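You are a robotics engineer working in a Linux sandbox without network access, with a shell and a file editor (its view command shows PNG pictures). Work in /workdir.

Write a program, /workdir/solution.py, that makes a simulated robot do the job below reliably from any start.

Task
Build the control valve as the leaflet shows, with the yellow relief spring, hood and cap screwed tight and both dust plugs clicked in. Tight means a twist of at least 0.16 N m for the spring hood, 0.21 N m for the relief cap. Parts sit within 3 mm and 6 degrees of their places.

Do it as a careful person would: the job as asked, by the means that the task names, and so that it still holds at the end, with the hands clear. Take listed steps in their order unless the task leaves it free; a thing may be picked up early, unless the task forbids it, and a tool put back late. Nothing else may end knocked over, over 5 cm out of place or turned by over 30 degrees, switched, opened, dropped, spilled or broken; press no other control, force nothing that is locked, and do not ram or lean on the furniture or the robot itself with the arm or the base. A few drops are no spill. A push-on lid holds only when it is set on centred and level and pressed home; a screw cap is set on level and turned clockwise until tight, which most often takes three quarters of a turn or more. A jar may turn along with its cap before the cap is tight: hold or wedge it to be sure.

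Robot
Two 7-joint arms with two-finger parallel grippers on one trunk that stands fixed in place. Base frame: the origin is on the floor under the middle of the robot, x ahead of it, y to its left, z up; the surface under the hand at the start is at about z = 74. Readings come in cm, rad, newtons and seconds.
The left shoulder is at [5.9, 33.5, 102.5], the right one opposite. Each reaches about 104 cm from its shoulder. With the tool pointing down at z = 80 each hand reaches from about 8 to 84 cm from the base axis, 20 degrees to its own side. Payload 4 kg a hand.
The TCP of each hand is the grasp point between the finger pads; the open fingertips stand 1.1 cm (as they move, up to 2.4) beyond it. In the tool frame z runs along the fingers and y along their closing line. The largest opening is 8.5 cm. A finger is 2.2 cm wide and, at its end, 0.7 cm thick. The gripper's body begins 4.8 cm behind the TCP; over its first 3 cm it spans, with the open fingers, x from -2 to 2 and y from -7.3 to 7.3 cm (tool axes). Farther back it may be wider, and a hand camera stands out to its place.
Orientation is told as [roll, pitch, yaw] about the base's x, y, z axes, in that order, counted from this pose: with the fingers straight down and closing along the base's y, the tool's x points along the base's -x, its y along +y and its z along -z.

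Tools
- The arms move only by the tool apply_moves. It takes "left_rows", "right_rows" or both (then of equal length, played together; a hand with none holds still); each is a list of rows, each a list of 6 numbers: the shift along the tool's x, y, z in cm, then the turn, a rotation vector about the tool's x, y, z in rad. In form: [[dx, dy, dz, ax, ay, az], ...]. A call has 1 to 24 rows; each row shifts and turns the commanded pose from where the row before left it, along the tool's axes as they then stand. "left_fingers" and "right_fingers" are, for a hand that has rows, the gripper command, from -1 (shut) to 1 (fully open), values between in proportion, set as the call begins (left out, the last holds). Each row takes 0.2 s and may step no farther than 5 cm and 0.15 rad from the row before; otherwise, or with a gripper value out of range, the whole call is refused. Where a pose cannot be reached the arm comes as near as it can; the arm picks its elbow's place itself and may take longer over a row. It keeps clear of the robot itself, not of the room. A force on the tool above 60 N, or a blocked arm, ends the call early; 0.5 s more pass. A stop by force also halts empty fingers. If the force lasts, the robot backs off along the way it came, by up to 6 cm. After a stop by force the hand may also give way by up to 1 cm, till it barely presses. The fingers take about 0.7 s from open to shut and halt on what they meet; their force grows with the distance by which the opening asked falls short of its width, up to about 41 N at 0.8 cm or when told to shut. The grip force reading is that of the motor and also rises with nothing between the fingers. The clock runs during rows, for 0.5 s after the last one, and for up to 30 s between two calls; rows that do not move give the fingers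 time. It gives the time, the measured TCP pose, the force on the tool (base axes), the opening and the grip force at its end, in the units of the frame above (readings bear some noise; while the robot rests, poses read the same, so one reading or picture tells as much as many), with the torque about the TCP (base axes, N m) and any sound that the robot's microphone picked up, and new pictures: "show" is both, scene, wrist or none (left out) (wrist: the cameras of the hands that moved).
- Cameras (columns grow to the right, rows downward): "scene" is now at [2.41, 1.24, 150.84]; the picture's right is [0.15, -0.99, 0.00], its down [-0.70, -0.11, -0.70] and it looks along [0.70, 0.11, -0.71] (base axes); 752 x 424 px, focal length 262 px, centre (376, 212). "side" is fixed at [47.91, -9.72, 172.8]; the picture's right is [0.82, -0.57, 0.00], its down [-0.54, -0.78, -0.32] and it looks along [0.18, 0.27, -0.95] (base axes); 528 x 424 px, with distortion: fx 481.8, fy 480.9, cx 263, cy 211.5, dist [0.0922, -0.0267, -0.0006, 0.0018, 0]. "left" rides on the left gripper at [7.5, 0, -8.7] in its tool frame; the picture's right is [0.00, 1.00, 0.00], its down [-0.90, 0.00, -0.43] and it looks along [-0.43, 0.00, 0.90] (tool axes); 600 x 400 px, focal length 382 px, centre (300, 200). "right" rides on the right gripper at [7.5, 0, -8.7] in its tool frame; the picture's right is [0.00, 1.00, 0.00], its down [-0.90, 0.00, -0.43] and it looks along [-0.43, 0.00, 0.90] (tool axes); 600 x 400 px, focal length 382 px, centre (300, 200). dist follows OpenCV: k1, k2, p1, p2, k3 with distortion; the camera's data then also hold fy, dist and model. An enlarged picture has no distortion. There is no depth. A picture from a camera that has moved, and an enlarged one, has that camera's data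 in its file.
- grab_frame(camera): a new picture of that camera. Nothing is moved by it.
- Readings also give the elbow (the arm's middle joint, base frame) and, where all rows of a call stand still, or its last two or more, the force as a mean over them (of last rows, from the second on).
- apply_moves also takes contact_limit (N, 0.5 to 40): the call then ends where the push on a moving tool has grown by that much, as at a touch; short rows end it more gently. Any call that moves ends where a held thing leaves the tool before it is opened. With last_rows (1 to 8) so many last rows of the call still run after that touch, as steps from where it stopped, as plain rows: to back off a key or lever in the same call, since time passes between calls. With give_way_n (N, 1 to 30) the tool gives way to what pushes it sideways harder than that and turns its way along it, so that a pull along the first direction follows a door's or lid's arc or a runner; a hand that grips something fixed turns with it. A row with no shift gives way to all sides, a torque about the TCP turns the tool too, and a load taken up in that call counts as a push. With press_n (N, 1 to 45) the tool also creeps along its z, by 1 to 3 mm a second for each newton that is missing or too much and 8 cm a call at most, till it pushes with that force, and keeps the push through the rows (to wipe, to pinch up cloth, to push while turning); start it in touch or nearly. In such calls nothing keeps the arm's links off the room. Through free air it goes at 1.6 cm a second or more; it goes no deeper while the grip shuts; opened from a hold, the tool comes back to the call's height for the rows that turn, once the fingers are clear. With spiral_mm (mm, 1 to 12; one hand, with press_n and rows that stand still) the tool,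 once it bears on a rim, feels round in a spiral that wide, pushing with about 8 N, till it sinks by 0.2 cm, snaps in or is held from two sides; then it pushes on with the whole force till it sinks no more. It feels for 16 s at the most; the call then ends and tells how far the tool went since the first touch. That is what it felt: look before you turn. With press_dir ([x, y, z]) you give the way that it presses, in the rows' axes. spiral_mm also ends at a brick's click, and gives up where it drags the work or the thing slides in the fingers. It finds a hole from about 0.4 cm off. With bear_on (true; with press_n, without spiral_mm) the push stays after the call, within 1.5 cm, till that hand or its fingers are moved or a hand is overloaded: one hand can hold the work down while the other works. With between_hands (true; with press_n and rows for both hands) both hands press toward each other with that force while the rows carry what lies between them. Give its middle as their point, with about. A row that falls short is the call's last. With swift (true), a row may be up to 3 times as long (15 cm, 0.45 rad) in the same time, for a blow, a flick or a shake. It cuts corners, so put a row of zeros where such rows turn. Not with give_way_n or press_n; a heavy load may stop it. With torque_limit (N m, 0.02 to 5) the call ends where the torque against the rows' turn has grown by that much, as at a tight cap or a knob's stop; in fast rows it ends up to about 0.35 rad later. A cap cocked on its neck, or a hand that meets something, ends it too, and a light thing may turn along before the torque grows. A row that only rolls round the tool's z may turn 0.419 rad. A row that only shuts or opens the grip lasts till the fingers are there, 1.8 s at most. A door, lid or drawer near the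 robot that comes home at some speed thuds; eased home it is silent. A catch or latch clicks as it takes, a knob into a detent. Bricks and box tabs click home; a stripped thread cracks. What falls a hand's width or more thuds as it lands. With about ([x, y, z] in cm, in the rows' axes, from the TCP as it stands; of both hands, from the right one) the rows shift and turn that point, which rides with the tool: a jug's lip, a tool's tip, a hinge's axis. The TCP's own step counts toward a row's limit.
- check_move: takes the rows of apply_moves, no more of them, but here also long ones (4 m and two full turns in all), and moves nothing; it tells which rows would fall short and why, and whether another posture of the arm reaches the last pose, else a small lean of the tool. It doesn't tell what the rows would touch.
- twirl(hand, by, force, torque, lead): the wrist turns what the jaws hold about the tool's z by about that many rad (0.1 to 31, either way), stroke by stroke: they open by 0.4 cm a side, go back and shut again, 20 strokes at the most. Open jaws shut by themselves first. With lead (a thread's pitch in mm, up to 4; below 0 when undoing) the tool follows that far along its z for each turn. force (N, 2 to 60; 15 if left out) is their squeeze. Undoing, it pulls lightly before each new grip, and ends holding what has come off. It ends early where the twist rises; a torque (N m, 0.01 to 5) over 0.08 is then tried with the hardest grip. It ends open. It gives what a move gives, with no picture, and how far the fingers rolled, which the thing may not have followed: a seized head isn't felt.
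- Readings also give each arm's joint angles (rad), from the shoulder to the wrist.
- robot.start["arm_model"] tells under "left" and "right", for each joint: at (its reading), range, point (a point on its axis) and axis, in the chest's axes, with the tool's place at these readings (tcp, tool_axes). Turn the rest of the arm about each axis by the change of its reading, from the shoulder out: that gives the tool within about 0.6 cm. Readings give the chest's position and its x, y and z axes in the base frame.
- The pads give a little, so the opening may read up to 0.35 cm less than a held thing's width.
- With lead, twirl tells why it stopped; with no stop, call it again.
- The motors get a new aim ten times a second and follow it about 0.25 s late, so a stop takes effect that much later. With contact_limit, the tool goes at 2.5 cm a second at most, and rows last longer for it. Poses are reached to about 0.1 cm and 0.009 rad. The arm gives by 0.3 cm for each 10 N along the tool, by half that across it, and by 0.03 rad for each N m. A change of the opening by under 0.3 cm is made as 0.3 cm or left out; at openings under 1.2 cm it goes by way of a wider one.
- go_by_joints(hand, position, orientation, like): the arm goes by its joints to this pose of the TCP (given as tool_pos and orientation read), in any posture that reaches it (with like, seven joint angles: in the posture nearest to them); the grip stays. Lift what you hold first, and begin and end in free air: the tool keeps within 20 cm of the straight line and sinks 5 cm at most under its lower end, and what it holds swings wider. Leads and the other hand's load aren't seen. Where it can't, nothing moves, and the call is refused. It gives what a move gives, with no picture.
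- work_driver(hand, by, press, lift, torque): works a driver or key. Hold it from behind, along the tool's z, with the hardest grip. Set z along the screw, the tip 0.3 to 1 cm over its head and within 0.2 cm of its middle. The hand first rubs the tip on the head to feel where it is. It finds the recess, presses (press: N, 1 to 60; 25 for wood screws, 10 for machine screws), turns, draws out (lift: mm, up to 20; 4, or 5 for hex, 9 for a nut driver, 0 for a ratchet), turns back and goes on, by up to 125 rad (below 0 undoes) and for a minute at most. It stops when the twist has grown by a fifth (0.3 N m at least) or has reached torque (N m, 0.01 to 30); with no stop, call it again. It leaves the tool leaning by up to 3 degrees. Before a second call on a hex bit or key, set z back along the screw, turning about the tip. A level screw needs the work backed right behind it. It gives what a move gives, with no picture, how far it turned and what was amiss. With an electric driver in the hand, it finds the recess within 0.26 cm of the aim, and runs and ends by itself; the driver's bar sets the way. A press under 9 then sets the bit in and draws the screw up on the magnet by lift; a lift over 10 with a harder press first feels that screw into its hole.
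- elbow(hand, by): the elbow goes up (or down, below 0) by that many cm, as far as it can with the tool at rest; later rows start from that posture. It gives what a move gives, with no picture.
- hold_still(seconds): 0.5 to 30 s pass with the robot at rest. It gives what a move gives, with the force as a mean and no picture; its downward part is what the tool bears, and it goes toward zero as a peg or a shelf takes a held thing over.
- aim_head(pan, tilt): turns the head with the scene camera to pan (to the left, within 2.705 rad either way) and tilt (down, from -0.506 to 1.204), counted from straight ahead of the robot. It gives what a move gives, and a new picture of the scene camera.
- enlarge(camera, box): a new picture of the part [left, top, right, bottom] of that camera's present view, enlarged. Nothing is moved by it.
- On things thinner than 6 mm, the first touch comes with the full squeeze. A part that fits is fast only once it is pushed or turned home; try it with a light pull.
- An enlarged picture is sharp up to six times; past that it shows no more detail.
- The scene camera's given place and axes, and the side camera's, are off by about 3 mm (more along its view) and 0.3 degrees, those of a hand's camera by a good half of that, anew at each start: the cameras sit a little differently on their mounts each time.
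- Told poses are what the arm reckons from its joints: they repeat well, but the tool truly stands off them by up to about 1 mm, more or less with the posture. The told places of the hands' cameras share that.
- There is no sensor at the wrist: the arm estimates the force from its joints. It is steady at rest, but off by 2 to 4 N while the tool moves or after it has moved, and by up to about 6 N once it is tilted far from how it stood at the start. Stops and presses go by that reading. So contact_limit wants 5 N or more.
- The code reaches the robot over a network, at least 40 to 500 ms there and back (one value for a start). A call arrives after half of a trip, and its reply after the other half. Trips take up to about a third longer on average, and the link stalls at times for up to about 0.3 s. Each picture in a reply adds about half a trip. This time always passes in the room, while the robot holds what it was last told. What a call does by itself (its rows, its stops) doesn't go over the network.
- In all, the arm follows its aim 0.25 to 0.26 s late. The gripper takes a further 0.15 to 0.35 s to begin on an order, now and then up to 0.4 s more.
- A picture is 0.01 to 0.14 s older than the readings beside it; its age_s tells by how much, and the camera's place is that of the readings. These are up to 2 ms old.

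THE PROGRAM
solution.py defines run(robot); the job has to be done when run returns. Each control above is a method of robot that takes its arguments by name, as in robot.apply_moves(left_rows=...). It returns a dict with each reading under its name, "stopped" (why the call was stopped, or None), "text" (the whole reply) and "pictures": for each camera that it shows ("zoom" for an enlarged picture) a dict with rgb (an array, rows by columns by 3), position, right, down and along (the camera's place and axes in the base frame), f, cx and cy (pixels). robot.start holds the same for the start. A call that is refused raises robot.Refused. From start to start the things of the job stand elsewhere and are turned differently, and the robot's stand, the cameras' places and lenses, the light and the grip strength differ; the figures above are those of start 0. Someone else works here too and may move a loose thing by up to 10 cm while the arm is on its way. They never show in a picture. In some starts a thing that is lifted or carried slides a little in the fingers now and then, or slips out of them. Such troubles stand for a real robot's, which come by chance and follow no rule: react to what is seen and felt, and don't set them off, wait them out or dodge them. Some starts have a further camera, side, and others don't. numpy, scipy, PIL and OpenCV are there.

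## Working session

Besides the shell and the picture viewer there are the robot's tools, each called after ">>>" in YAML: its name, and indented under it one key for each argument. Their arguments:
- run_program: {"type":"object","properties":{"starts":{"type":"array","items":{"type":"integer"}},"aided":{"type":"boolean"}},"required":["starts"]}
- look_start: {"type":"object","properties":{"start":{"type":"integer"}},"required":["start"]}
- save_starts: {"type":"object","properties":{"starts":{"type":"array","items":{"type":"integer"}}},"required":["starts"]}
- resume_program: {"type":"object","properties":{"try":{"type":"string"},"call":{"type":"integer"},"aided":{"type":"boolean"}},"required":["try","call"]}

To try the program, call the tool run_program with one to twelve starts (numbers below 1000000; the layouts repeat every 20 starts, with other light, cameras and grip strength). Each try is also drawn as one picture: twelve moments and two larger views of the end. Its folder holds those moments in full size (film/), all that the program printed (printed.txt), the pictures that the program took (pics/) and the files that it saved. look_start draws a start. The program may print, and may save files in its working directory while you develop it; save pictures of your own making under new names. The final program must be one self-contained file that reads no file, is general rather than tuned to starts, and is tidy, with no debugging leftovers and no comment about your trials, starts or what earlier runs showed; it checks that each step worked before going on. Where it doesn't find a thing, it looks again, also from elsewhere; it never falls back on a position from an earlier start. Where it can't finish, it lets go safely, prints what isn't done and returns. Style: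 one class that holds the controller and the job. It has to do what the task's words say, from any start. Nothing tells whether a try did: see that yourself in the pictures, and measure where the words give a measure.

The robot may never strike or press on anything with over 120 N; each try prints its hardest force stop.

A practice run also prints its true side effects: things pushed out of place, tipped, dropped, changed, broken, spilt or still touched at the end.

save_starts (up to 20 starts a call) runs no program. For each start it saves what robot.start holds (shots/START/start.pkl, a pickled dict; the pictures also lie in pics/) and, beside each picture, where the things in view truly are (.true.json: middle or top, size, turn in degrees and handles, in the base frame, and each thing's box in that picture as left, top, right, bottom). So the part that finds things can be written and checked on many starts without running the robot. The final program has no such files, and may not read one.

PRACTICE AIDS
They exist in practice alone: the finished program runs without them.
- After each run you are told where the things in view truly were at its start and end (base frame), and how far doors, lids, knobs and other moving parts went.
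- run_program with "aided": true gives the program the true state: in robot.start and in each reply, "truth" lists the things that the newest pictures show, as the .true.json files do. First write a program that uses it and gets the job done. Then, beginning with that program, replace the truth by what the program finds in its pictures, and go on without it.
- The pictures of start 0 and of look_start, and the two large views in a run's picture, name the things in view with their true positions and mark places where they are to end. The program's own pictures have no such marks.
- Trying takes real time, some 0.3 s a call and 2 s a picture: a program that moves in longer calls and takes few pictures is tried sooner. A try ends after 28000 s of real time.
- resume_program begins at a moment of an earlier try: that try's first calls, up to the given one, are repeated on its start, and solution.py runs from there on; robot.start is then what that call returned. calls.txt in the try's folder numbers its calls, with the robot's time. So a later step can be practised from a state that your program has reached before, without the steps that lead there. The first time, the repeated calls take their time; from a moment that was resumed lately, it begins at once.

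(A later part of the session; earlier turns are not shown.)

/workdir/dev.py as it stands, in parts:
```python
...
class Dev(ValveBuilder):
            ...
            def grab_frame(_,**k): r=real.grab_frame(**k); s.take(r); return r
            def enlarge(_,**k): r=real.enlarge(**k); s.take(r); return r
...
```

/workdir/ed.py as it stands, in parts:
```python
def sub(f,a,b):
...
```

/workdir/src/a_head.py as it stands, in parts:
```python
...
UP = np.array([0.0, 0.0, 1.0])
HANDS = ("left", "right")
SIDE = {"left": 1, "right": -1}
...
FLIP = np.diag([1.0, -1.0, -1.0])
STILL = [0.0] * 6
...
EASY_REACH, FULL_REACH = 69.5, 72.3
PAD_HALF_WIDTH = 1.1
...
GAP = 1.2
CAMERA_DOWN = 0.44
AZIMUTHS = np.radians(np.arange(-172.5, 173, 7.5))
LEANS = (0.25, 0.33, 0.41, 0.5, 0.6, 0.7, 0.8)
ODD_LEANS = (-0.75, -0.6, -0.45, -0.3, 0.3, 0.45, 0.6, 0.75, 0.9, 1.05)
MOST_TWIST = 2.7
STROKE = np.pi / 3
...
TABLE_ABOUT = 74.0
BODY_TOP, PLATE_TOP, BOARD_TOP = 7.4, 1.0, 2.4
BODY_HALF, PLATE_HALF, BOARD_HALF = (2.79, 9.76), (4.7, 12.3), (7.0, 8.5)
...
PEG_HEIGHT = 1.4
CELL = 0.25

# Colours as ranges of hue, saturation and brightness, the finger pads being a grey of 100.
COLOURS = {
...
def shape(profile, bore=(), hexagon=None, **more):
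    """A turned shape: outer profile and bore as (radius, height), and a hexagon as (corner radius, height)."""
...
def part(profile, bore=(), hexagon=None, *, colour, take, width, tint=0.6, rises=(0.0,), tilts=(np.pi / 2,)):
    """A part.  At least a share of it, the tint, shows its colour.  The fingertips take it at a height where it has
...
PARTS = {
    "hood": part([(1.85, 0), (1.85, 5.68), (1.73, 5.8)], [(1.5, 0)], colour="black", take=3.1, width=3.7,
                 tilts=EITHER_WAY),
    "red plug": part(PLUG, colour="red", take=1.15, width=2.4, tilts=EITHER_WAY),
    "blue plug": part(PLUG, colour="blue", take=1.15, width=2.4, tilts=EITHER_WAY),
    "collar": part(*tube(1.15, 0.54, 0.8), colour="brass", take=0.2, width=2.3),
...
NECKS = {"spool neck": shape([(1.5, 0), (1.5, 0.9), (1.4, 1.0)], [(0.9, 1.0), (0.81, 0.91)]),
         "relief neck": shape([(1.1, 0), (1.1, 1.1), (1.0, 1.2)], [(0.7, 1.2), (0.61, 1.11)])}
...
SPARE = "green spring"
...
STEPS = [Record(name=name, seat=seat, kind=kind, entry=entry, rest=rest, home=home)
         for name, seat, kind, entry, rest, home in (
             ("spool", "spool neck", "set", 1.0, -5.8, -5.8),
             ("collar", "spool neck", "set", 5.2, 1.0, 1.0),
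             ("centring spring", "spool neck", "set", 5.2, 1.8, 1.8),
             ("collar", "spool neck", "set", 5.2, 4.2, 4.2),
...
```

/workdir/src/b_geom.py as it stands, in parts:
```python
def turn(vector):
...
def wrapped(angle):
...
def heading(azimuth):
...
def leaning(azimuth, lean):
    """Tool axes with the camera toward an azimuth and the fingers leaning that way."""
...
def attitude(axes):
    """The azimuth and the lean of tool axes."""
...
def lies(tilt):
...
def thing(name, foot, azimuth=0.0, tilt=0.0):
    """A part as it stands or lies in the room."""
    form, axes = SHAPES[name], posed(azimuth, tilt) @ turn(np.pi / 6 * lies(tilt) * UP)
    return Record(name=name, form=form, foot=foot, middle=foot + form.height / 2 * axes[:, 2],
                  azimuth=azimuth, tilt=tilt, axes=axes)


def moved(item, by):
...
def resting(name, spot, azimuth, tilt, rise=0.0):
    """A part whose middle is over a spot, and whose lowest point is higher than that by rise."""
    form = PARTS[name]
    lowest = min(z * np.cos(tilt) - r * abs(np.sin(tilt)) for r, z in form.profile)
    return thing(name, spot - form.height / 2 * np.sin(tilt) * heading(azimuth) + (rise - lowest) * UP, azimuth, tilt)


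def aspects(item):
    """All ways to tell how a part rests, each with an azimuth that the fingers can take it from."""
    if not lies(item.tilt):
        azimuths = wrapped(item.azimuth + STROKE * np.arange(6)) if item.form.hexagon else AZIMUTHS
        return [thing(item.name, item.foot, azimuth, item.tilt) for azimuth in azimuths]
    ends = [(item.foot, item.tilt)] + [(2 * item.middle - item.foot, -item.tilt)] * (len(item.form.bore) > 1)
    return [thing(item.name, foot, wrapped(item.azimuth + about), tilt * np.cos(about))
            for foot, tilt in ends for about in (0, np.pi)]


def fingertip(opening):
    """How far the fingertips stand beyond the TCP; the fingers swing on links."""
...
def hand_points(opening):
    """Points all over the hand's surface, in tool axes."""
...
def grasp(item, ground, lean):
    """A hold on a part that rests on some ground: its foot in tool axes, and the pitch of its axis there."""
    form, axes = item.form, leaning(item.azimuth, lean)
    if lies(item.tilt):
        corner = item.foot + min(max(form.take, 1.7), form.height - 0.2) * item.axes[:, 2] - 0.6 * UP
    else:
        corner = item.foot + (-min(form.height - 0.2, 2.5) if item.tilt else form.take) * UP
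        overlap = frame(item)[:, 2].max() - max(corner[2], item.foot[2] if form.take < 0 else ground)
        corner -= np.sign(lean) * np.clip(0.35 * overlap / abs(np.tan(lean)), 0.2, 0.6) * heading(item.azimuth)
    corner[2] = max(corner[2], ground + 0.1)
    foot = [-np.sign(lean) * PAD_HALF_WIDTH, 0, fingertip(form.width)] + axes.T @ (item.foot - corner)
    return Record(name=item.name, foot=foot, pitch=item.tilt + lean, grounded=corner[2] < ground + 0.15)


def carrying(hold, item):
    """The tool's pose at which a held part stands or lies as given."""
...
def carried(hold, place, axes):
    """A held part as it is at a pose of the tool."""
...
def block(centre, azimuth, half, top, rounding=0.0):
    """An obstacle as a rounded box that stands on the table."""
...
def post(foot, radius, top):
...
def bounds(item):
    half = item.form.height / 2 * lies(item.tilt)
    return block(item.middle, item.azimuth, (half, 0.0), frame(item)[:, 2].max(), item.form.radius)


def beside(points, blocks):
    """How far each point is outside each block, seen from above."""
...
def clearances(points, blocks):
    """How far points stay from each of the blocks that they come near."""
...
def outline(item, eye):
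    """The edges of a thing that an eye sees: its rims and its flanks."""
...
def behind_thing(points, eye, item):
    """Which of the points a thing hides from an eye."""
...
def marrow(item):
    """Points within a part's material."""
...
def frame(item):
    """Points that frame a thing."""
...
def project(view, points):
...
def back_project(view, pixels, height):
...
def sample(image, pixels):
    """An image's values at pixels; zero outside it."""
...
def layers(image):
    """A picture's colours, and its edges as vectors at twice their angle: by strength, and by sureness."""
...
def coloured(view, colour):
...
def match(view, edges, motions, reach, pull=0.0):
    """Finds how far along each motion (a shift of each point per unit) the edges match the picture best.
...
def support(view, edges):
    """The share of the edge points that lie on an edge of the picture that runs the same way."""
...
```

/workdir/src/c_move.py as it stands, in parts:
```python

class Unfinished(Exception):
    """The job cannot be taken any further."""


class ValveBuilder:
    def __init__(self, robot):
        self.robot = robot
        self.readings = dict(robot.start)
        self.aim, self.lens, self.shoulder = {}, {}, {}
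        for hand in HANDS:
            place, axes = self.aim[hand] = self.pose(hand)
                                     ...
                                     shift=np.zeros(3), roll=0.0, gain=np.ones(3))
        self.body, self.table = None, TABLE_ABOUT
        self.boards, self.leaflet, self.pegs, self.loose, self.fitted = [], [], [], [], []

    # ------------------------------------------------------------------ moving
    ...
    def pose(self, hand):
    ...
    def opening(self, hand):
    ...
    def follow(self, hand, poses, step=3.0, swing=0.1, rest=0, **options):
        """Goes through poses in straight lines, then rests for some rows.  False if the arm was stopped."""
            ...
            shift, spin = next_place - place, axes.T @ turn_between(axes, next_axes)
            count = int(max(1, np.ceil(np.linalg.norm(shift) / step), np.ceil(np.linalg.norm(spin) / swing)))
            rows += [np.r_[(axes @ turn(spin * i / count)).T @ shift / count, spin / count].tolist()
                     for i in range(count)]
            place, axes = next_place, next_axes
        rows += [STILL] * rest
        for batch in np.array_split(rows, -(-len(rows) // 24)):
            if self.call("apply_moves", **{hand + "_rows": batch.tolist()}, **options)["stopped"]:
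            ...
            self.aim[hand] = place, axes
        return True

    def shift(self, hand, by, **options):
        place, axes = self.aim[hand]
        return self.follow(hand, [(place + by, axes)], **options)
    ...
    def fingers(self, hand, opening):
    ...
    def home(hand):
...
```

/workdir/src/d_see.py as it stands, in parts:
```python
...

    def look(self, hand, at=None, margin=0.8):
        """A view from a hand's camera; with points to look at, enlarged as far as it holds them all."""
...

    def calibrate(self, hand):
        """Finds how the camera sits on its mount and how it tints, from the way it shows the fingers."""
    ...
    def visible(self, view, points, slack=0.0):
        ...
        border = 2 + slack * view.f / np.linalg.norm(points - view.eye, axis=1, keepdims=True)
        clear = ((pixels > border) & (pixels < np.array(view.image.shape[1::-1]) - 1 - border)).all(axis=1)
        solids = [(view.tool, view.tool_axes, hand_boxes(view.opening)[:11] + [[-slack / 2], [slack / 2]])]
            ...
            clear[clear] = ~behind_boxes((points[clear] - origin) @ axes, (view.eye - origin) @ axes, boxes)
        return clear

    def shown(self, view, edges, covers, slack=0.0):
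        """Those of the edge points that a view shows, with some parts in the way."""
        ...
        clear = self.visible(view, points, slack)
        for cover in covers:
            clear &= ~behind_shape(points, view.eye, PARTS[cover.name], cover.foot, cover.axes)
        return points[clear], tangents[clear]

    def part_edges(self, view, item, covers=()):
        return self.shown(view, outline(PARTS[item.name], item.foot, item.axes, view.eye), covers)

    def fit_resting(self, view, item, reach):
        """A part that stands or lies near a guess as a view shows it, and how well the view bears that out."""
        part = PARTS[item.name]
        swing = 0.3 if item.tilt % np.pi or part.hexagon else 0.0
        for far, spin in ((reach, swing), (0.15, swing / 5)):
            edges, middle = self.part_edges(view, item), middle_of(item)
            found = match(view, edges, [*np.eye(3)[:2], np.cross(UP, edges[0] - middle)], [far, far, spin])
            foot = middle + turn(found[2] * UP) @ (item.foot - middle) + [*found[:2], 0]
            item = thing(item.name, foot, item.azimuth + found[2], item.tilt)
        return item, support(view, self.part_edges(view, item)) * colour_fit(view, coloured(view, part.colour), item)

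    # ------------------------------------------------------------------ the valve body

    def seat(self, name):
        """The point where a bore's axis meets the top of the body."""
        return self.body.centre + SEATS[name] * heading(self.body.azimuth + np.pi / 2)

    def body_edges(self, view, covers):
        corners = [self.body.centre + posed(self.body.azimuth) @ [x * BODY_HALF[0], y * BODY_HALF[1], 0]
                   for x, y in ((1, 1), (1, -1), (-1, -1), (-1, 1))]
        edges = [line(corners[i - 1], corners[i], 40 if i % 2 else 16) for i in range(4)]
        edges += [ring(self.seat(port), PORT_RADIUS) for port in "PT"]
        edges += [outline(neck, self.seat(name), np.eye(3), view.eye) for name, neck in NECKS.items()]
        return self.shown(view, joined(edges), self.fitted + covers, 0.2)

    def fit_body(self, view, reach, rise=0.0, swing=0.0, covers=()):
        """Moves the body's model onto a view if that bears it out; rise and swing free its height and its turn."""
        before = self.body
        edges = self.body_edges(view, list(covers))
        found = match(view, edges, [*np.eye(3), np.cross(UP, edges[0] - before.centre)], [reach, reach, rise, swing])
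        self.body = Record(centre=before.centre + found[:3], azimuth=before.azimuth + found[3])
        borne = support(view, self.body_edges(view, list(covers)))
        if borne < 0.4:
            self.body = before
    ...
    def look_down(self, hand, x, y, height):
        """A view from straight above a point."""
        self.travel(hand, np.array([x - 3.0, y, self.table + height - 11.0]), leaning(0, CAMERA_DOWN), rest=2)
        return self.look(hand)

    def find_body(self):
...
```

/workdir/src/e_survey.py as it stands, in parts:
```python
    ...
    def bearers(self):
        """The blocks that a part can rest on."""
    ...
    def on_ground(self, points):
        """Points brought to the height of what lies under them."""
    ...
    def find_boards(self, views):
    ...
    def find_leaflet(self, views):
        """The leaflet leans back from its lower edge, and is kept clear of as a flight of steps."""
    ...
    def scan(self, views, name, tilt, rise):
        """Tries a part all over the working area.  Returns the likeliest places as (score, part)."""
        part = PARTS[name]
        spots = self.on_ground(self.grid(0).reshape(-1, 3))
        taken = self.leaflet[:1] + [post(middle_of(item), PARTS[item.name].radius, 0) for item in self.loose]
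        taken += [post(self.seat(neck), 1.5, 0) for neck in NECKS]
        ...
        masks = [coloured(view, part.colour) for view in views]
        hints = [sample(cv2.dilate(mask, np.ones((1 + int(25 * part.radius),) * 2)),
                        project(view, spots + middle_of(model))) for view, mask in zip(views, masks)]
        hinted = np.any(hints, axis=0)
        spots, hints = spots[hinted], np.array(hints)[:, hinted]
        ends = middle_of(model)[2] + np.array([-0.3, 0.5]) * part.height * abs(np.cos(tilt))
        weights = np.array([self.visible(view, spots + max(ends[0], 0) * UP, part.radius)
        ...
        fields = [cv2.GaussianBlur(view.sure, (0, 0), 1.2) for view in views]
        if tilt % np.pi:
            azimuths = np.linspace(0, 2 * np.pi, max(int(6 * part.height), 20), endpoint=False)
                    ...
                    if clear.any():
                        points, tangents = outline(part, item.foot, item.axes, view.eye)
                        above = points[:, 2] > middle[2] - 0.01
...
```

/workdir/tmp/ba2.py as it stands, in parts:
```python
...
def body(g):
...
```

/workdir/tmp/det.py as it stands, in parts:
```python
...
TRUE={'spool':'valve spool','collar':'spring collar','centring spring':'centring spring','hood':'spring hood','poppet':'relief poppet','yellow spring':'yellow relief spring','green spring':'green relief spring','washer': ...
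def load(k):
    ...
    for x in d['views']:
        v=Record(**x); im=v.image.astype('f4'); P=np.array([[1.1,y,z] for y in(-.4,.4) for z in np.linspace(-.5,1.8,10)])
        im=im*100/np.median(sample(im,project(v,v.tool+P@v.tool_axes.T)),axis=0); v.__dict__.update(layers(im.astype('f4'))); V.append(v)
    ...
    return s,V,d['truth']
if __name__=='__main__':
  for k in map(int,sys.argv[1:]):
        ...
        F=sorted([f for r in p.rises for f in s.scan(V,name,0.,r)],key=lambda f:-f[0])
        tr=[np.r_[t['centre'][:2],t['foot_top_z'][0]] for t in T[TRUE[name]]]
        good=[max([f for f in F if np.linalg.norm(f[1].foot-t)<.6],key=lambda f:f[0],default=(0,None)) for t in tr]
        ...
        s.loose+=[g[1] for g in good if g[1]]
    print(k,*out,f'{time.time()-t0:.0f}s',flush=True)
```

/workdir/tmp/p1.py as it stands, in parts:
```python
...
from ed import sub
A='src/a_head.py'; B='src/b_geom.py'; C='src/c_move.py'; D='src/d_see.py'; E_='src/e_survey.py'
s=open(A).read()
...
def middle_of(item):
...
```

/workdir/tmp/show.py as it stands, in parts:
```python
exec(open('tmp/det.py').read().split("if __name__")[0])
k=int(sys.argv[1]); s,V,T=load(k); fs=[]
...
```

```bash
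cd /workdir && cat > tmp/p2.py <<'E'
from ed import sub
B='src/b_geom.py'; C='src/c_move.py'; D='src/d_see.py'; S='src/e_survey.py'
sub(B,'''        corner = item.foot + (-min(form.height - 0.2, 2.5) if item.tilt else form.take) * UP
        overlap = frame(item)[:, 2].max() - max(corner[2], item.foot[2] if form.take < 0 else ground)
        corner -= np.sign(lean) * np.clip(0.35 * overlap / abs(np.tan(lean)), 0.2, 0.6) * heading(item.azimuth)
    corner[2] = max(corner[2], ground + 0.1)
''','''        corner = item.foot + (-min(form.height - 0.2, 2.5) if item.tilt else form.take) * UP
        overlap = item.middle[2] + form.height / 2 - max(corner[2], ground + 0.1)
        corner -= np.sign(lean) * np.clip(0.35 * overlap / abs(np.tan(lean)), 0.2, 0.6) * heading(item.azimuth)
    corner[2] = max(corner[2], ground + 0.1)
''')
sub(C,'''class Unfinished(Exception):
    """The job cannot be taken any further."""


''','')
sub(C,'''        self.body, self.table = None, TABLE_ABOUT
''','''        self.body, self.table = None, TABLE_ABOUT
        self.working, self.hold = None, None
''')
s=open(C).read()
s+='''
    def within_reach(self, hand, place, axes):
        """A pose drawn back toward the robot as far as the arm needs."""
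        while self.stretch(hand, place, axes) > FULL_REACH and place[0] > self.home(hand)[0][0]:
            place = place - heading(0.0) / 2
        return place, axes

    def travel_height(self, hold=None):
        """The height of the TCP at which the hand and what it holds pass over everything."""
        tops = [frame(item)[:, 2].max() for item in self.loose + self.fitted] + [self.table + BODY_TOP + 1.2]
        hang = np.linalg.norm(frame(carried(hold, np.zeros(3), FLIP)), axis=1).max() if hold else 0.0
        return max(tops) + 1.3 + max(hang, 3.0)

    def travel(self, hand, place, axes, **options):
        """Goes up, over and down to a pose, once the other hand is out of the way.  False if the arm was stopped."""
        if self.working != hand:
            self.park()
        self.working = hand
        here, now = self.aim[hand]
        level = self.travel_height(self.hold)
        start = np.r_[here[:2], max(here[2], level), attitude(now)]
        end = np.r_[place[:2], max(place[2], level), attitude(axes)]
        way = np.linspace(start, end, 2 + int(np.abs(end - start)[3:].sum() / 0.4))
        poses = [(point[:3], leaning(*point[3:])) for point in way] + [(place, axes)]
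        return self.follow(hand, [self.within_reach(hand, *pose) for pose in poses], **options)

    def park(self):
        if self.working:
            self.travel(self.working, *self.home(self.working))
        self.working = None
'''
s=s.replace('''            count = int(max(1, np.ceil(np.linalg.norm(shift) / step), np.ceil(np.linalg.norm(spin) / swing)))
''','''            count = int(np.ceil(max(np.linalg.norm(shift) / step, np.linalg.norm(spin) / swing) - 1e-6))
''').replace('rows += [STILL] * rest\n','rows += [STILL] * max(rest, not rows)\n')
open(C,'w').write(s)

s=open(D).read()
i=s.index('    def look(self'); j=s.index('    def calibrate')
s=s[:i]+'''    def vantage(self, hand, place, axes):
        """A view without a picture: how a hand's camera is placed at a pose."""
        lens = self.lens[hand]
        return Record(f=lens.f, centre=lens.size / 2, size=lens.size, eye=place + axes @ (lens.place + lens.shift),
                      axes=axes @ lens.axes, tool=place, tool_axes=axes, opening=self.opening(hand))

    def look(self, hand, at=None, margin=1.0):
        """A view from a hand's camera; with a thing to look at, enlarged as far as it holds all of that."""
        lens, view = self.lens[hand], self.vantage(hand, *self.pose(hand))
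        zoom = 1
        if at is not None:
            pixels = project(view, frame(at))
            border = margin * lens.f / np.linalg.norm(at.middle - view.eye)
            zoom = min(3, *(lens.size / (np.ptp(pixels, axis=0) + 2 * border)))
        if zoom > 1.1:
            half = lens.size / zoom / 2
            middle = np.clip((pixels.min(axis=0) + pixels.max(axis=0)) / 2, half, lens.size - half)
            reply = self.robot.enlarge(camera=hand, box=np.r_[middle - half, middle + half].round().tolist())
        else:
            reply = self.robot.grab_frame(camera=hand)
        picture = next(iter(reply["pictures"].values()))
        told = np.column_stack([picture[key] for key in ("right", "down", "along")])
        tool_axes = told @ lens.axes.T
        view = self.vantage(hand, picture["position"] - tool_axes @ lens.place, tool_axes)
        vars(view).update(layers((picture["rgb"] * lens.gain).astype(np.float32)), f=picture["f"],
                          centre=np.array([picture["cx"], picture["cy"]]) - 0.5, axes=told @ turn(lens.roll * UP),
                          size=np.array(picture["rgb"].shape[1::-1]))
        return view

'''+s[j:]
s=s.replace('np.array(view.image.shape[1::-1])','view.size')
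s=s.replace('''        return True

    def visible(self, view, points, slack=0.0):
        """Which of the points lie in the picture, hidden neither by the fingers nor by the body or a board."""''','''        return True

    def visible(self, view, points, slack=0.0, covers=()):
        """Which of the points lie in the picture, hidden by neither fingers, body, boards nor some other things."""''')
i=s.index('        return clear\n\n    def shown'); j=s.index('    # ------------------------------------------------------------------ the valve body')
s=s[:i]+'''        for cover in covers:
            if np.linalg.norm(cover.middle - points, axis=1).min(initial=np.inf) < 16:
                clear[clear] = ~behind_thing(points[clear], view.eye, cover)
        return clear

    def shown(self, view, edges, covers, slack=0.0):
        clear = self.visible(view, edges[0], slack, covers)
        return edges[0][clear], edges[1][clear]

    def others(self, item=None):
        """All that stands about but for one part."""
        return [other for other in self.loose + self.fitted + self.necks() if other is not item]

    def likeness(self, view, item, covers):
        """How well a view bears out a part, by its edges and its colour, from 0 to 1."""
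        inside = marrow(item)
        inside = inside[self.visible(view, inside, covers=covers)]
        if not len(inside):
            return 0.0
        tint = sample(coloured(view, item.form.colour), project(view, inside)).mean() / item.form.tint
        return support(view, self.shown(view, outline(item, view.eye), covers)) * min(1.5 * tint, 1)

    def fit_resting(self, view, item, reach):
        """Moves the model of a part that stands or lies near it onto a view.  Returns the likeness."""
        covers, guess = self.others(item), item
        swing = 0.3 if lies(item.tilt) or item.form.hexagon else 0.0
        for far, spin in ((reach, swing), (0.15, swing / 5)):
            edges = self.shown(view, outline(guess, view.eye), covers)
            found = match(view, edges, [*np.eye(3)[:2], np.cross(UP, edges[0] - guess.middle)], [far, far, spin])
            foot = guess.middle + turn(found[2] * UP) @ (guess.foot - guess.middle) + [*found[:2], 0]
            guess = thing(item.name, foot, guess.azimuth + found[2], item.tilt)
        likeness = self.likeness(view, guess, covers)
        if likeness > SEEN:
            vars(item).update(vars(guess))
        return likeness

    def fit_held(self, view, hold):
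        """How a part sits in the fingers as a view shows it, and the likeness."""
        axes, pivot = view.tool_axes, np.array([0.0, 0.0, 1.5])
        for share in (1.0, 0.3):
            edges = self.shown(view, outline(carried(hold, view.tool, axes), view.eye), [])
            motions = [*axes.T, np.cross(axes[:, 1], edges[0] - view.tool - axes @ pivot)]
            found = match(view, edges, motions, share * np.array([0.6, 0.1, 0.6, 0.15]), pull=0.1)
            foot = pivot + turn([0, found[3], 0]) @ (hold.foot - pivot) + found[:3]
            hold = Record(name=hold.name, foot=foot, pitch=hold.pitch - found[3])
        likeness = self.likeness(view, carried(hold, view.tool, axes), [])
        hold.foot[1] = 0.0
        return hold, likeness

    def face(self, hand, item, leans=(1.0, 0.75, 0.5), aside=0.0):
        """Brings a hand's camera to where it sees a thing well, as much from the side as may be."""
        azimuth, level = self.bearing(hand, item.middle) + aside, self.travel_height()
        poses, shares = [], []
        for lean in leans:
            view = self.vantage(hand, level * UP, leaning(azimuth, lean))
            sighted = back_project(view, view.centre[None] * [1, 0.7], item.middle[2])[0]
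            poses.append(self.within_reach(hand, view.tool + item.middle - sighted, view.tool_axes))
            view = self.vantage(hand, *poses[-1])
            shares.append(self.visible(view, outline(item, view.eye)[0], covers=self.others(item)).mean())
        self.travel(hand, *poses[np.argmax(np.array(shares) >= 0.75 * max(shares))], step=4.0, swing=0.13, rest=2)

'''+s[j:]
s=s.replace('''    def body_edges''','''    def necks(self):
        return [thing(name, self.seat(name)) for name in NECKS]

    def in_place(self, step, height, azimuth=0.0):
        """A step's part on the axis of its seat, with its foot at a height over the body."""
        return thing(step.name, self.seat(step.seat) + height * UP, azimuth)

    def body_edges''').replace('[outline(neck, self.seat(name), np.eye(3), view.eye) for name, neck in NECKS.items()]','[outline(neck, view.eye) for neck in self.necks()]')
s=s.replace('leaning(0, CAMERA_DOWN), rest=2)\n        return self.look(hand)','leaning(0, CAMERA_DOWN),\n                    step=4.5, rest=2)\n        return self.look(hand)')
s=s.replace('''                    return
                self.body, self.table = None, TABLE_ABOUT
        raise Unfinished("the valve body was not found")''','''                    return True
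                self.body, self.table = None, TABLE_ABOUT
        return False''')
open(D,'w').write(s)

s=open(S).read()
s=s.replace('middle_of(item)','item.middle').replace('middle_of(model)','model.middle').replace('PARTS[item.name].radius','item.form.radius')
s=s.replace('outline(part, item.foot, item.axes, view.eye)','outline(item, view.eye)').replace('if tilt % np.pi:','if lies(tilt):')
s=s.replace('''        taken = self.leaflet[:1] + [post(item.middle, item.form.radius, 0) for item in self.loose]
        taken += [post(self.seat(neck), 1.5, 0) for neck in NECKS]
''','''        taken = self.leaflet[:1] + [bounds(item) for item in self.others()]
''').replace('part = PARTS[name]','form = PARTS[name]').replace('part.colour','form.colour').replace('part.radius','form.radius').replace('part.height','form.height').replace('part.hexagon','form.hexagon')
s+='''
    def nearer_hand(self, item):
        return self.working if self.working and abs(item.middle[1]) < 12 else HANDS[int(item.middle[1] < 0)]

    def confirm(self, item):
        """Takes a close look at a part that the views have only hinted at."""
        hand = self.nearer_hand(item)
        self.face(hand, item)
        return self.fit_resting(self.look(hand, item), item, 0.6) > SEEN

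    def find(self, views, name, fallen):
        """Adds a part to the loose ones if the views show it; if it may have fallen, all its poses vie at once."""
        form = PARTS[name]
        upright, tilted = [(0.0, rise) for rise in form.rises], [(tilt, 0.0) for tilt in form.tilts]
        for poses in [upright + tilted] if fallen else [upright, tilted]:
            found = [(score * (1.0 if (tilt, rise) == upright[0] else 0.8), item)
                     for tilt, rise in poses for score, item in self.scan(views, name, tilt, rise)]
            for score, item in sorted(found, key=lambda pair: -pair[0])[:4]:
                if score > 0.45 or score > 0.08 and self.confirm(item):
                    self.loose.append(item)
                    return True
        return False

    def survey(self, fallen=None):
        """Finds the boards, the leaflet and all loose parts, of which one may have fallen."""
        wanted = [step.name for step in STEPS[len(self.fitted):]] + [SPARE]
        x, y, _ = self.body.centre
        views = []
        for across, along in (((8, 24, 40), (-20, -8, 4)), ((0, 16, 32, 48), (-28, -14, -2))):
            for hand in sorted(HANDS, key=lambda other: other != self.working):
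                self.fingers(hand, 0)
                views += [self.look_down(hand, x + dx, y + SIDE[hand] * dy, 32)
                          for row, dy in enumerate(across) for dx in along[::1 - row % 2 * 2]]
            self.loose = []
            self.find_boards(views)
            self.find_leaflet(views)
            if all([self.find(views, name, name == fallen) for name in sorted(wanted, key=list(PARTS).index)]):
                break
        self.pegs = self.pegs or [post(item.foot, item.form.bore[-1][0], self.table + BOARD_TOP + PEG_HEIGHT)
                                  for item in self.loose if item.name.endswith(("spring", "washer"))]

    def undisturbed(self, hand, item):
        """Whether a part and those round it are still where they were."""
        self.face(hand, item)
        view = self.look(hand)
        for other in self.loose:
            if other is not item and np.linalg.norm(other.middle - item.middle) < 14:
                covers = self.others(other)
                if self.visible(view, marrow(other), 0.5, covers).mean() > 0.7:
                    if self.fit_resting(view, other, 0.3) < SEEN / 2:
                        return False
        return self.fit_resting(self.look(hand, item), item, 0.8) > SEEN
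'''
open(S,'w').write(s)
sub('src/a_head.py','CELL = 0.25\n','CELL = 0.25\nSEEN = 0.42\n')
E
PYTHONPATH=. python3 tmp/p2.py
cat > src/f_plan.py <<'E'

    # ------------------------------------------------------------------ planning

    def bearing(self, hand, point):
        return np.arctan2(*(point - self.shoulder[hand])[1::-1])

    def obstacles(self, hand, things):
        """All that a hand has to keep off: the table, the other hand, the body with its unions, and some things."""
        centre, azimuth = self.body.centre, self.body.azimuth
        blocks = [post(centre, 200, self.table), post(self.home(HANDS[hand == "left"])[0], 12, 200),
                  block(centre, azimuth, (1.4, PLATE_HALF[1]), self.table + 3.2)]
        blocks += [post(self.seat(name) - 3.2 * heading(azimuth), 1.5, self.table + 5.5) for name in NECKS]
        return np.array(blocks + self.bearers() + self.leaflet + self.pegs + [bounds(item) for item in things])

    def awkwardness(self, hand, hold, item, obstacles, level):
        """The cost of having the hand at a part, and of going straight up from there to a level."""
        place, axes = carrying(hold, item)
        twist = item.azimuth - self.bearing(hand, item.foot)
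        stretch = max(self.stretch(hand, place, axes), self.stretch(hand, np.r_[place[:2], level], axes))
        if stretch > FULL_REACH or abs(twist) > MOST_TWIST:
            return np.inf
        rooms = clearances(place + hand_points(item.form.width + GAP) @ axes.T, obstacles)
        if rooms.min(initial=1) < 0.05:
            return np.inf
        return 3 * ((1.6 - rooms).clip(0) ** 2).sum() + 0.4 * max(stretch - EASY_REACH, 0) ** 2 + 0.5 * twist ** 2

    def deepest(self, hold, step):
        """How low a held part can be brought before the fingertips would meet the body or its neck."""
        form, neck = PARTS[step.name], NECKS.get(step.seat)
        place, axes = carrying(hold, thing(step.name, np.zeros(3)))
        lowest = min((place + axes @ [x, 0, fingertip(form.width)])[2] for x in (-PAD_HALF_WIDTH, PAD_HALF_WIDTH))
        floor = neck.height if neck and form.width < 2 * neck.radius else 0.0
        return max(step.rest, floor + 0.15 - lowest)

    def way_in(self, hand, hold, step, things):
        """The best way to have a held part in its seat, as (cost, part); a screw is then half way through a stroke."""
        if not LEANS[0] - 0.15 < hold.pitch < LEANS[-1] + 0.15:
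            return np.inf, None
        depth, obstacles, level = self.deepest(hold, step), self.obstacles(hand, things), self.travel_height(hold)
        goals = [self.in_place(step, depth, azimuth) for azimuth in AZIMUTHS]
        costs = np.array([self.awkwardness(hand, hold, goal, obstacles, level) for goal in goals])
        half = round(STROKE / 2 / (AZIMUTHS[1] - AZIMUTHS[0])) if step.kind == "screw" else 0
        costs = np.lib.stride_tricks.sliding_window_view(costs, 2 * half + 1).max(axis=1)
        return costs.min() + 6 * (hold.pitch - 0.3) ** 2, goals[costs.argmin() + half]

    def way_out(self, hand, hold, things):
        """The best way to have a held part on free table, upright or else its top toward the robot: (cost, part)."""
        obstacles, level = self.obstacles(hand, things), self.travel_height(hold)
        spots = self.body.centre + [[x, y, -BODY_TOP] for x in (-15, -21) for y in (0, -7, 7, -14, 14)]
        spot = spots[beside(spots, obstacles[1:]).min(axis=1).clip(max=10).argmax()]
        options = [(np.inf, None)]
        for tilt in (0.0,) + tuple(side * tilt for tilt in PARTS[hold.name].tilts[:1] for side in (1, -1)):
            lean = wrapped(hold.pitch - tilt)
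            for azimuth in AZIMUTHS[::2] if ODD_LEANS[0] - 0.1 < lean < ODD_LEANS[-1] + 0.1 else ():
                goal = resting(hold.name, spot, azimuth, tilt)
                place, axes = carrying(hold, goal)
                short = max(self.table + 0.1 - (place + hand_points(goal.form.width) @ axes.T)[:, 2].min(), 0)
                cost = self.awkwardness(hand, hold, moved(goal, short * UP), obstacles, level)
                options.append((cost + 20 * short + lies(tilt) * (60 + 10 * goal.axes[0, 2]), goal))
        return min(options, key=lambda option: option[0])

    def plan(self, item, step, things):
        """The best way to take a part and bring it to its step's seat, or without a step to free table."""
        ground = self.on_ground(item.middle[None])[0, 2]
        best = None
        for hand in HANDS:
            obstacles = self.obstacles(hand, things)
            for lean in LEANS if step else ODD_LEANS + LEANS[:3]:
                takes = {}
                for aspect in aspects(item):
                    hold = grasp(aspect, ground, lean)
                    cost = self.awkwardness(hand, hold, aspect, obstacles, self.travel_height(hold))
                    if cost < takes.get(aspect.tilt, (np.inf,))[0]:
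                        takes[aspect.tilt] = cost, aspect, hold
                for cost, aspect, hold in takes.values():
                    more, goal = self.way_in(hand, hold, step, things) if step else self.way_out(hand, hold, things)
                    cost += more + (0 if step else 3 * (lean - 0.3) ** 2)
                    if cost < (best.cost if best else np.inf):
                        best = Record(cost=cost, hand=hand, lean=lean, aspect=aspect, goal=goal)
        return best
E
cat > tmp/plan2.py <<'E'
exec(open('tmp/det.py').read().replace('[a-e]_','[a-f]_').split("if __name__")[0])
def setup(k):
    s,V,T=load(k); s.find_boards(V[2:]); s.find_leaflet(V[2:])
    s.loose=[thing(n,np.r_[t['centre'][:2],t['foot_top_z'][0]],np.radians(t['yaw']+90)*(n=='cap')) for n in PARTS for t in T[TRUE[n]]]
    s.pegs=[post(i.foot,i.form.bore[-1][0],s.table+3.8) for i in s.loose if i.name.endswith(('spring','washer'))]
    return s
if __name__=='__main__':
  for k in map(int,sys.argv[1:]):
    s=setup(k); out=[]; t0=time.time()
    for step in STEPS:
        it=[i for i in s.loose if i.name==step.name][0]; p=s.plan(it,step,s.others(it))
        out.append(f"{step.name[:3]} "+(f"{p.cost:.0f}{p.hand[0]}{p.lean*100:.0f}:{np.degrees(p.aspect.azimuth):.0f}>{np.degrees(p.goal.azimuth):.0f}" if p else 'NONE'))
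        s.loose=[i for i in s.loose if i is not it]; s.fitted.append(s.in_place(step,step.home))
    print(k,*out,f'{time.time()-t0:.0f}s',flush=True)
E
export OMP_NUM_THREADS=1; (python3 tmp/plan2.py 0 1 2 3 4 5 6 7 8 9 > tmp/o1.txt 2>&1 &  python3 tmp/plan2.py 10 11 12 13 14 15 16 17 18 19 > tmp/o2.txt 2>&1; wait); cat tmp/o1.txt tmp/o2.txt
```

```text
Traceback (most recent call last):
  File "/workdir/tmp/plan2.py", line 9, in <module>
    s=setup(k); out=[]; t0=time.time()
  File "/workdir/tmp/plan2.py", line 3, in setup
    s,V,T=load(k); s.find_boards(V[2:]); s.find_leaflet(V[2:])
                   ~~~~~~~~~~~~~^^^^^^^
  File "<string>", line 806, in find_boards
  File "<string>", line 797, in areas
  File "<string>", line 650, in visible
AttributeError: 'types.SimpleNamespace' object has no attribute 'size'
Traceback (most recent call last):
  File "/workdir/tmp/plan2.py", line 9, in <module>
    s=setup(k); out=[]; t0=time.time()
  File "/workdir/tmp/plan2.py", line 3, in setup
    s,V,T=load(k); s.find_boards(V[2:]); s.find_leaflet(V[2:])
                   ~~~~~~~~~~~~~^^^^^^^
  File "<string>", line 806, in find_boards
  File "<string>", line 797, in areas
  File "<string>", line 650, in visible
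AttributeError: 'types.SimpleNamespace' object has no attribute 'size'
```

```bash
cd /workdir && sed -i 's/v=Record(\*\*x);/v=Record(size=np.array([600,400]),**x);/' tmp/det.py; export OMP_NUM_THREADS=1; (python3 tmp/plan2.py 0 1 2 3 4 5 6 7 8 9 > tmp/o1.txt 2>&1 &  python3 tmp/plan2.py 10 11 12 13 14 15 16 17 18 19 > tmp/o2.txt 2>&1; wait); cat tmp/o1.txt tmp/o2.txt
```

```text
0 spo 0l33:0>-15 col 11l25:-7>-15 cen 10l41:75>-15 col 8l33:22>-15 hoo 0l33:7>-15 pop 5l50:-15>22 yel 9r33:7>38 was 11r33:60>45 cap 1r50:38>53 red 2l33:7>-82 blu 2r41:15>75 5s
1 spo 0l33:-7>-22 col 11l25:-15>-22 cen 11l41:60>-22 col 8l33:7>-22 hoo 0l33:7>-22 pop 5r70:38>30 yel 9r33:7>38 was 12r33:75>45 cap 2r41:52>53 red 2l33:0>-82 blu 2r33:7>75 5s
2 spo 0l33:-7>-22 col 10l25:-15>-22 cen 10l25:-45>-22 col 7l33:7>-22 hoo 0l33:0>-22 pop NONE yel 9r41:0>30 was 10r33:-45>45 cap 1r41:-47>53 red 2l33:0>-82 blu 2r33:0>82 5s
3 spo 0l41:-7>-22 col 11l33:-15>-22 cen 11r70:68>30 col 8l33:7>-22 hoo 0l41:0>-22 pop 4r33:7>38 yel 9r33:0>38 was 11r33:60>45 cap 2r50:38>45 red 3l50:-7>-75 blu 2r50:0>75 5s
4 spo 0l33:-7>-22 col 11l25:-7>-22 cen 11l25:-53>-22 col 8l41:0>-22 hoo 0l33:0>-22 pop 5l50:-38>22 yel 9r33:7>38 was 11r25:68>53 cap 1r41:47>53 red 2l33:0>-82 blu 2r33:15>75 6s
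5 spo 0l33:-7>-22 col 11l25:-22>-22 cen 10l33:68>-22 col 8l33:0>-22 hoo 0l33:7>-22 pop 4r33:38>38 yel 9r33:7>38 was 11r33:-38>45 cap 2r41:-41>53 red 2l33:7>-82 blu 2r33:0>82 5s
6 spo 0l33:-7>-22 col 11l25:-7>-22 cen 11l41:82>-22 col 8l33:-7>-22 hoo 0l33:0>-22 pop 4r33:15>38 yel 9r33:0>38 was 11r25:75>53 cap 2r41:60>53 red 2l33:0>-82 blu 2r33:0>75 5s
7 spo 0l33:-15>-22 col 11l25:-45>-22 cen 10r41:68>30 col 8l33:15>-22 hoo 0l33:-7>-22 pop 4r33:7>38 yel 9r33:7>38 was 11r25:75>53 cap 1r41:61>53 red 2l33:-7>-82 blu 2r33:7>82 5s
8 spo 0l33:0>-22 col 11l25:-7>-22 cen 10l41:68>-22 col 8l33:15>-22 hoo 0l33:7>-22 pop 7r70:60>30 yel 9r33:7>38 was 11r25:75>53 cap 1r41:59>53 red 2l33:7>-82 blu 2r33:7>75 5s
9 spo 0l33:-7>-22 col 11l25:-15>-22 cen 10l41:68>-22 col 7l33:15>-22 hoo 0l33:7>-22 pop 13r70:90>30 yel 9r33:7>38 was 11r25:75>53 cap 1r41:54>53 red 2l33:7>-82 blu 2r33:7>82 5s
10 spo 0l33:0>-15 col 11l25:15>-15 cen 9l33:30>-15 col 7l33:7>-15 hoo 0l33:7>-15 pop 5r50:15>38 yel 9r41:15>38 was 11l25:-60>-82 cap 2r60:62>53 red 2l33:15>-82 blu 2r50:15>75 5s
11 spo 0l33:-7>-22 col 10l25:-38>-22 cen 9l41:53>-22 col 7l33:22>-22 hoo 0l33:0>-22 pop 4r33:30>38 yel 9r41:7>30 was 11r25:75>53 cap 1r41:58>53 red 2l33:0>-82 blu 2r33:7>82 5s
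12 spo 0l33:-7>-22 col 11l25:-22>-22 cen 11l41:60>-22 col 8l33:7>-22 hoo 0l33:7>-22 pop 4r41:45>30 yel 10r33:0>38 was 12r33:45>45 cap 1r41:20>53 red 2l33:7>-82 blu 2r33:7>75 5s
13 spo 0l33:0>-22 col 10l25:-7>-22 cen 10l25:-45>-22 col 7l33:7>-22 hoo 0l33:0>-22 pop 4r33:22>38 yel 9r33:7>38 was 10r25:68>53 cap 1r41:48>53 red 2l33:0>-82 blu 2r33:7>82 5s
14 spo 0l33:0>-15 col 11l25:0>-15 cen 10l41:82>-15 col 7l33:0>-15 hoo 0l33:15>-15 pop 5l41:-15>30 yel 9r41:15>38 was 11l33:-38>45 cap 2r50:-36>45 red 2l33:7>-82 blu 2r50:7>75 6s
15 spo 0l33:0>-15 col 11l33:15>-15 cen 10l33:45>-15 col 8l33:22>-15 hoo 0l33:7>-15 pop 4r41:7>38 yel 9r41:15>38 was 11r41:75>45 cap 1r60:44>53 red 2l33:15>-82 blu 2r41:22>75 5s
16 spo 0l33:-7>-22 col 11l25:-22>-22 cen 10l41:60>-22 col 8l33:7>-22 hoo 0l33:7>-22 pop 8l70:-15>15 yel 9r33:7>38 was 11r25:60>53 cap 1r41:40>53 red 2l33:0>-82 blu 2r33:7>82 5s
17 spo 0l33:0>-15 col 10l25:-15>-15 cen 10l41:68>-15 col 7l33:7>-15 hoo 0l33:15>-15 pop 5l41:-7>30 yel 9r41:7>38 was 11r41:75>45 cap 2r60:51>53 red 2l33:15>-82 blu 2r50:15>75 5s
18 spo 0l33:-7>-15 col 11l25:-22>-15 cen 11l33:68>-15 col 8l33:7>-15 hoo 0l33:7>-15 pop 5r50:15>30 yel 9r33:7>38 was 12r33:82>45 cap 2r50:58>53 red 2l33:7>-82 blu 2r41:7>75 6s
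19 spo 0l33:0>-15 col 11l25:-7>-15 cen 10l41:68>-15 col 8l33:15>-15 hoo 0l33:7>-15 pop NONE yel 9r33:7>38 was 11r33:75>45 cap 1r50:51>53 red 2l33:7>-82 blu 2r41:15>75 5s
```

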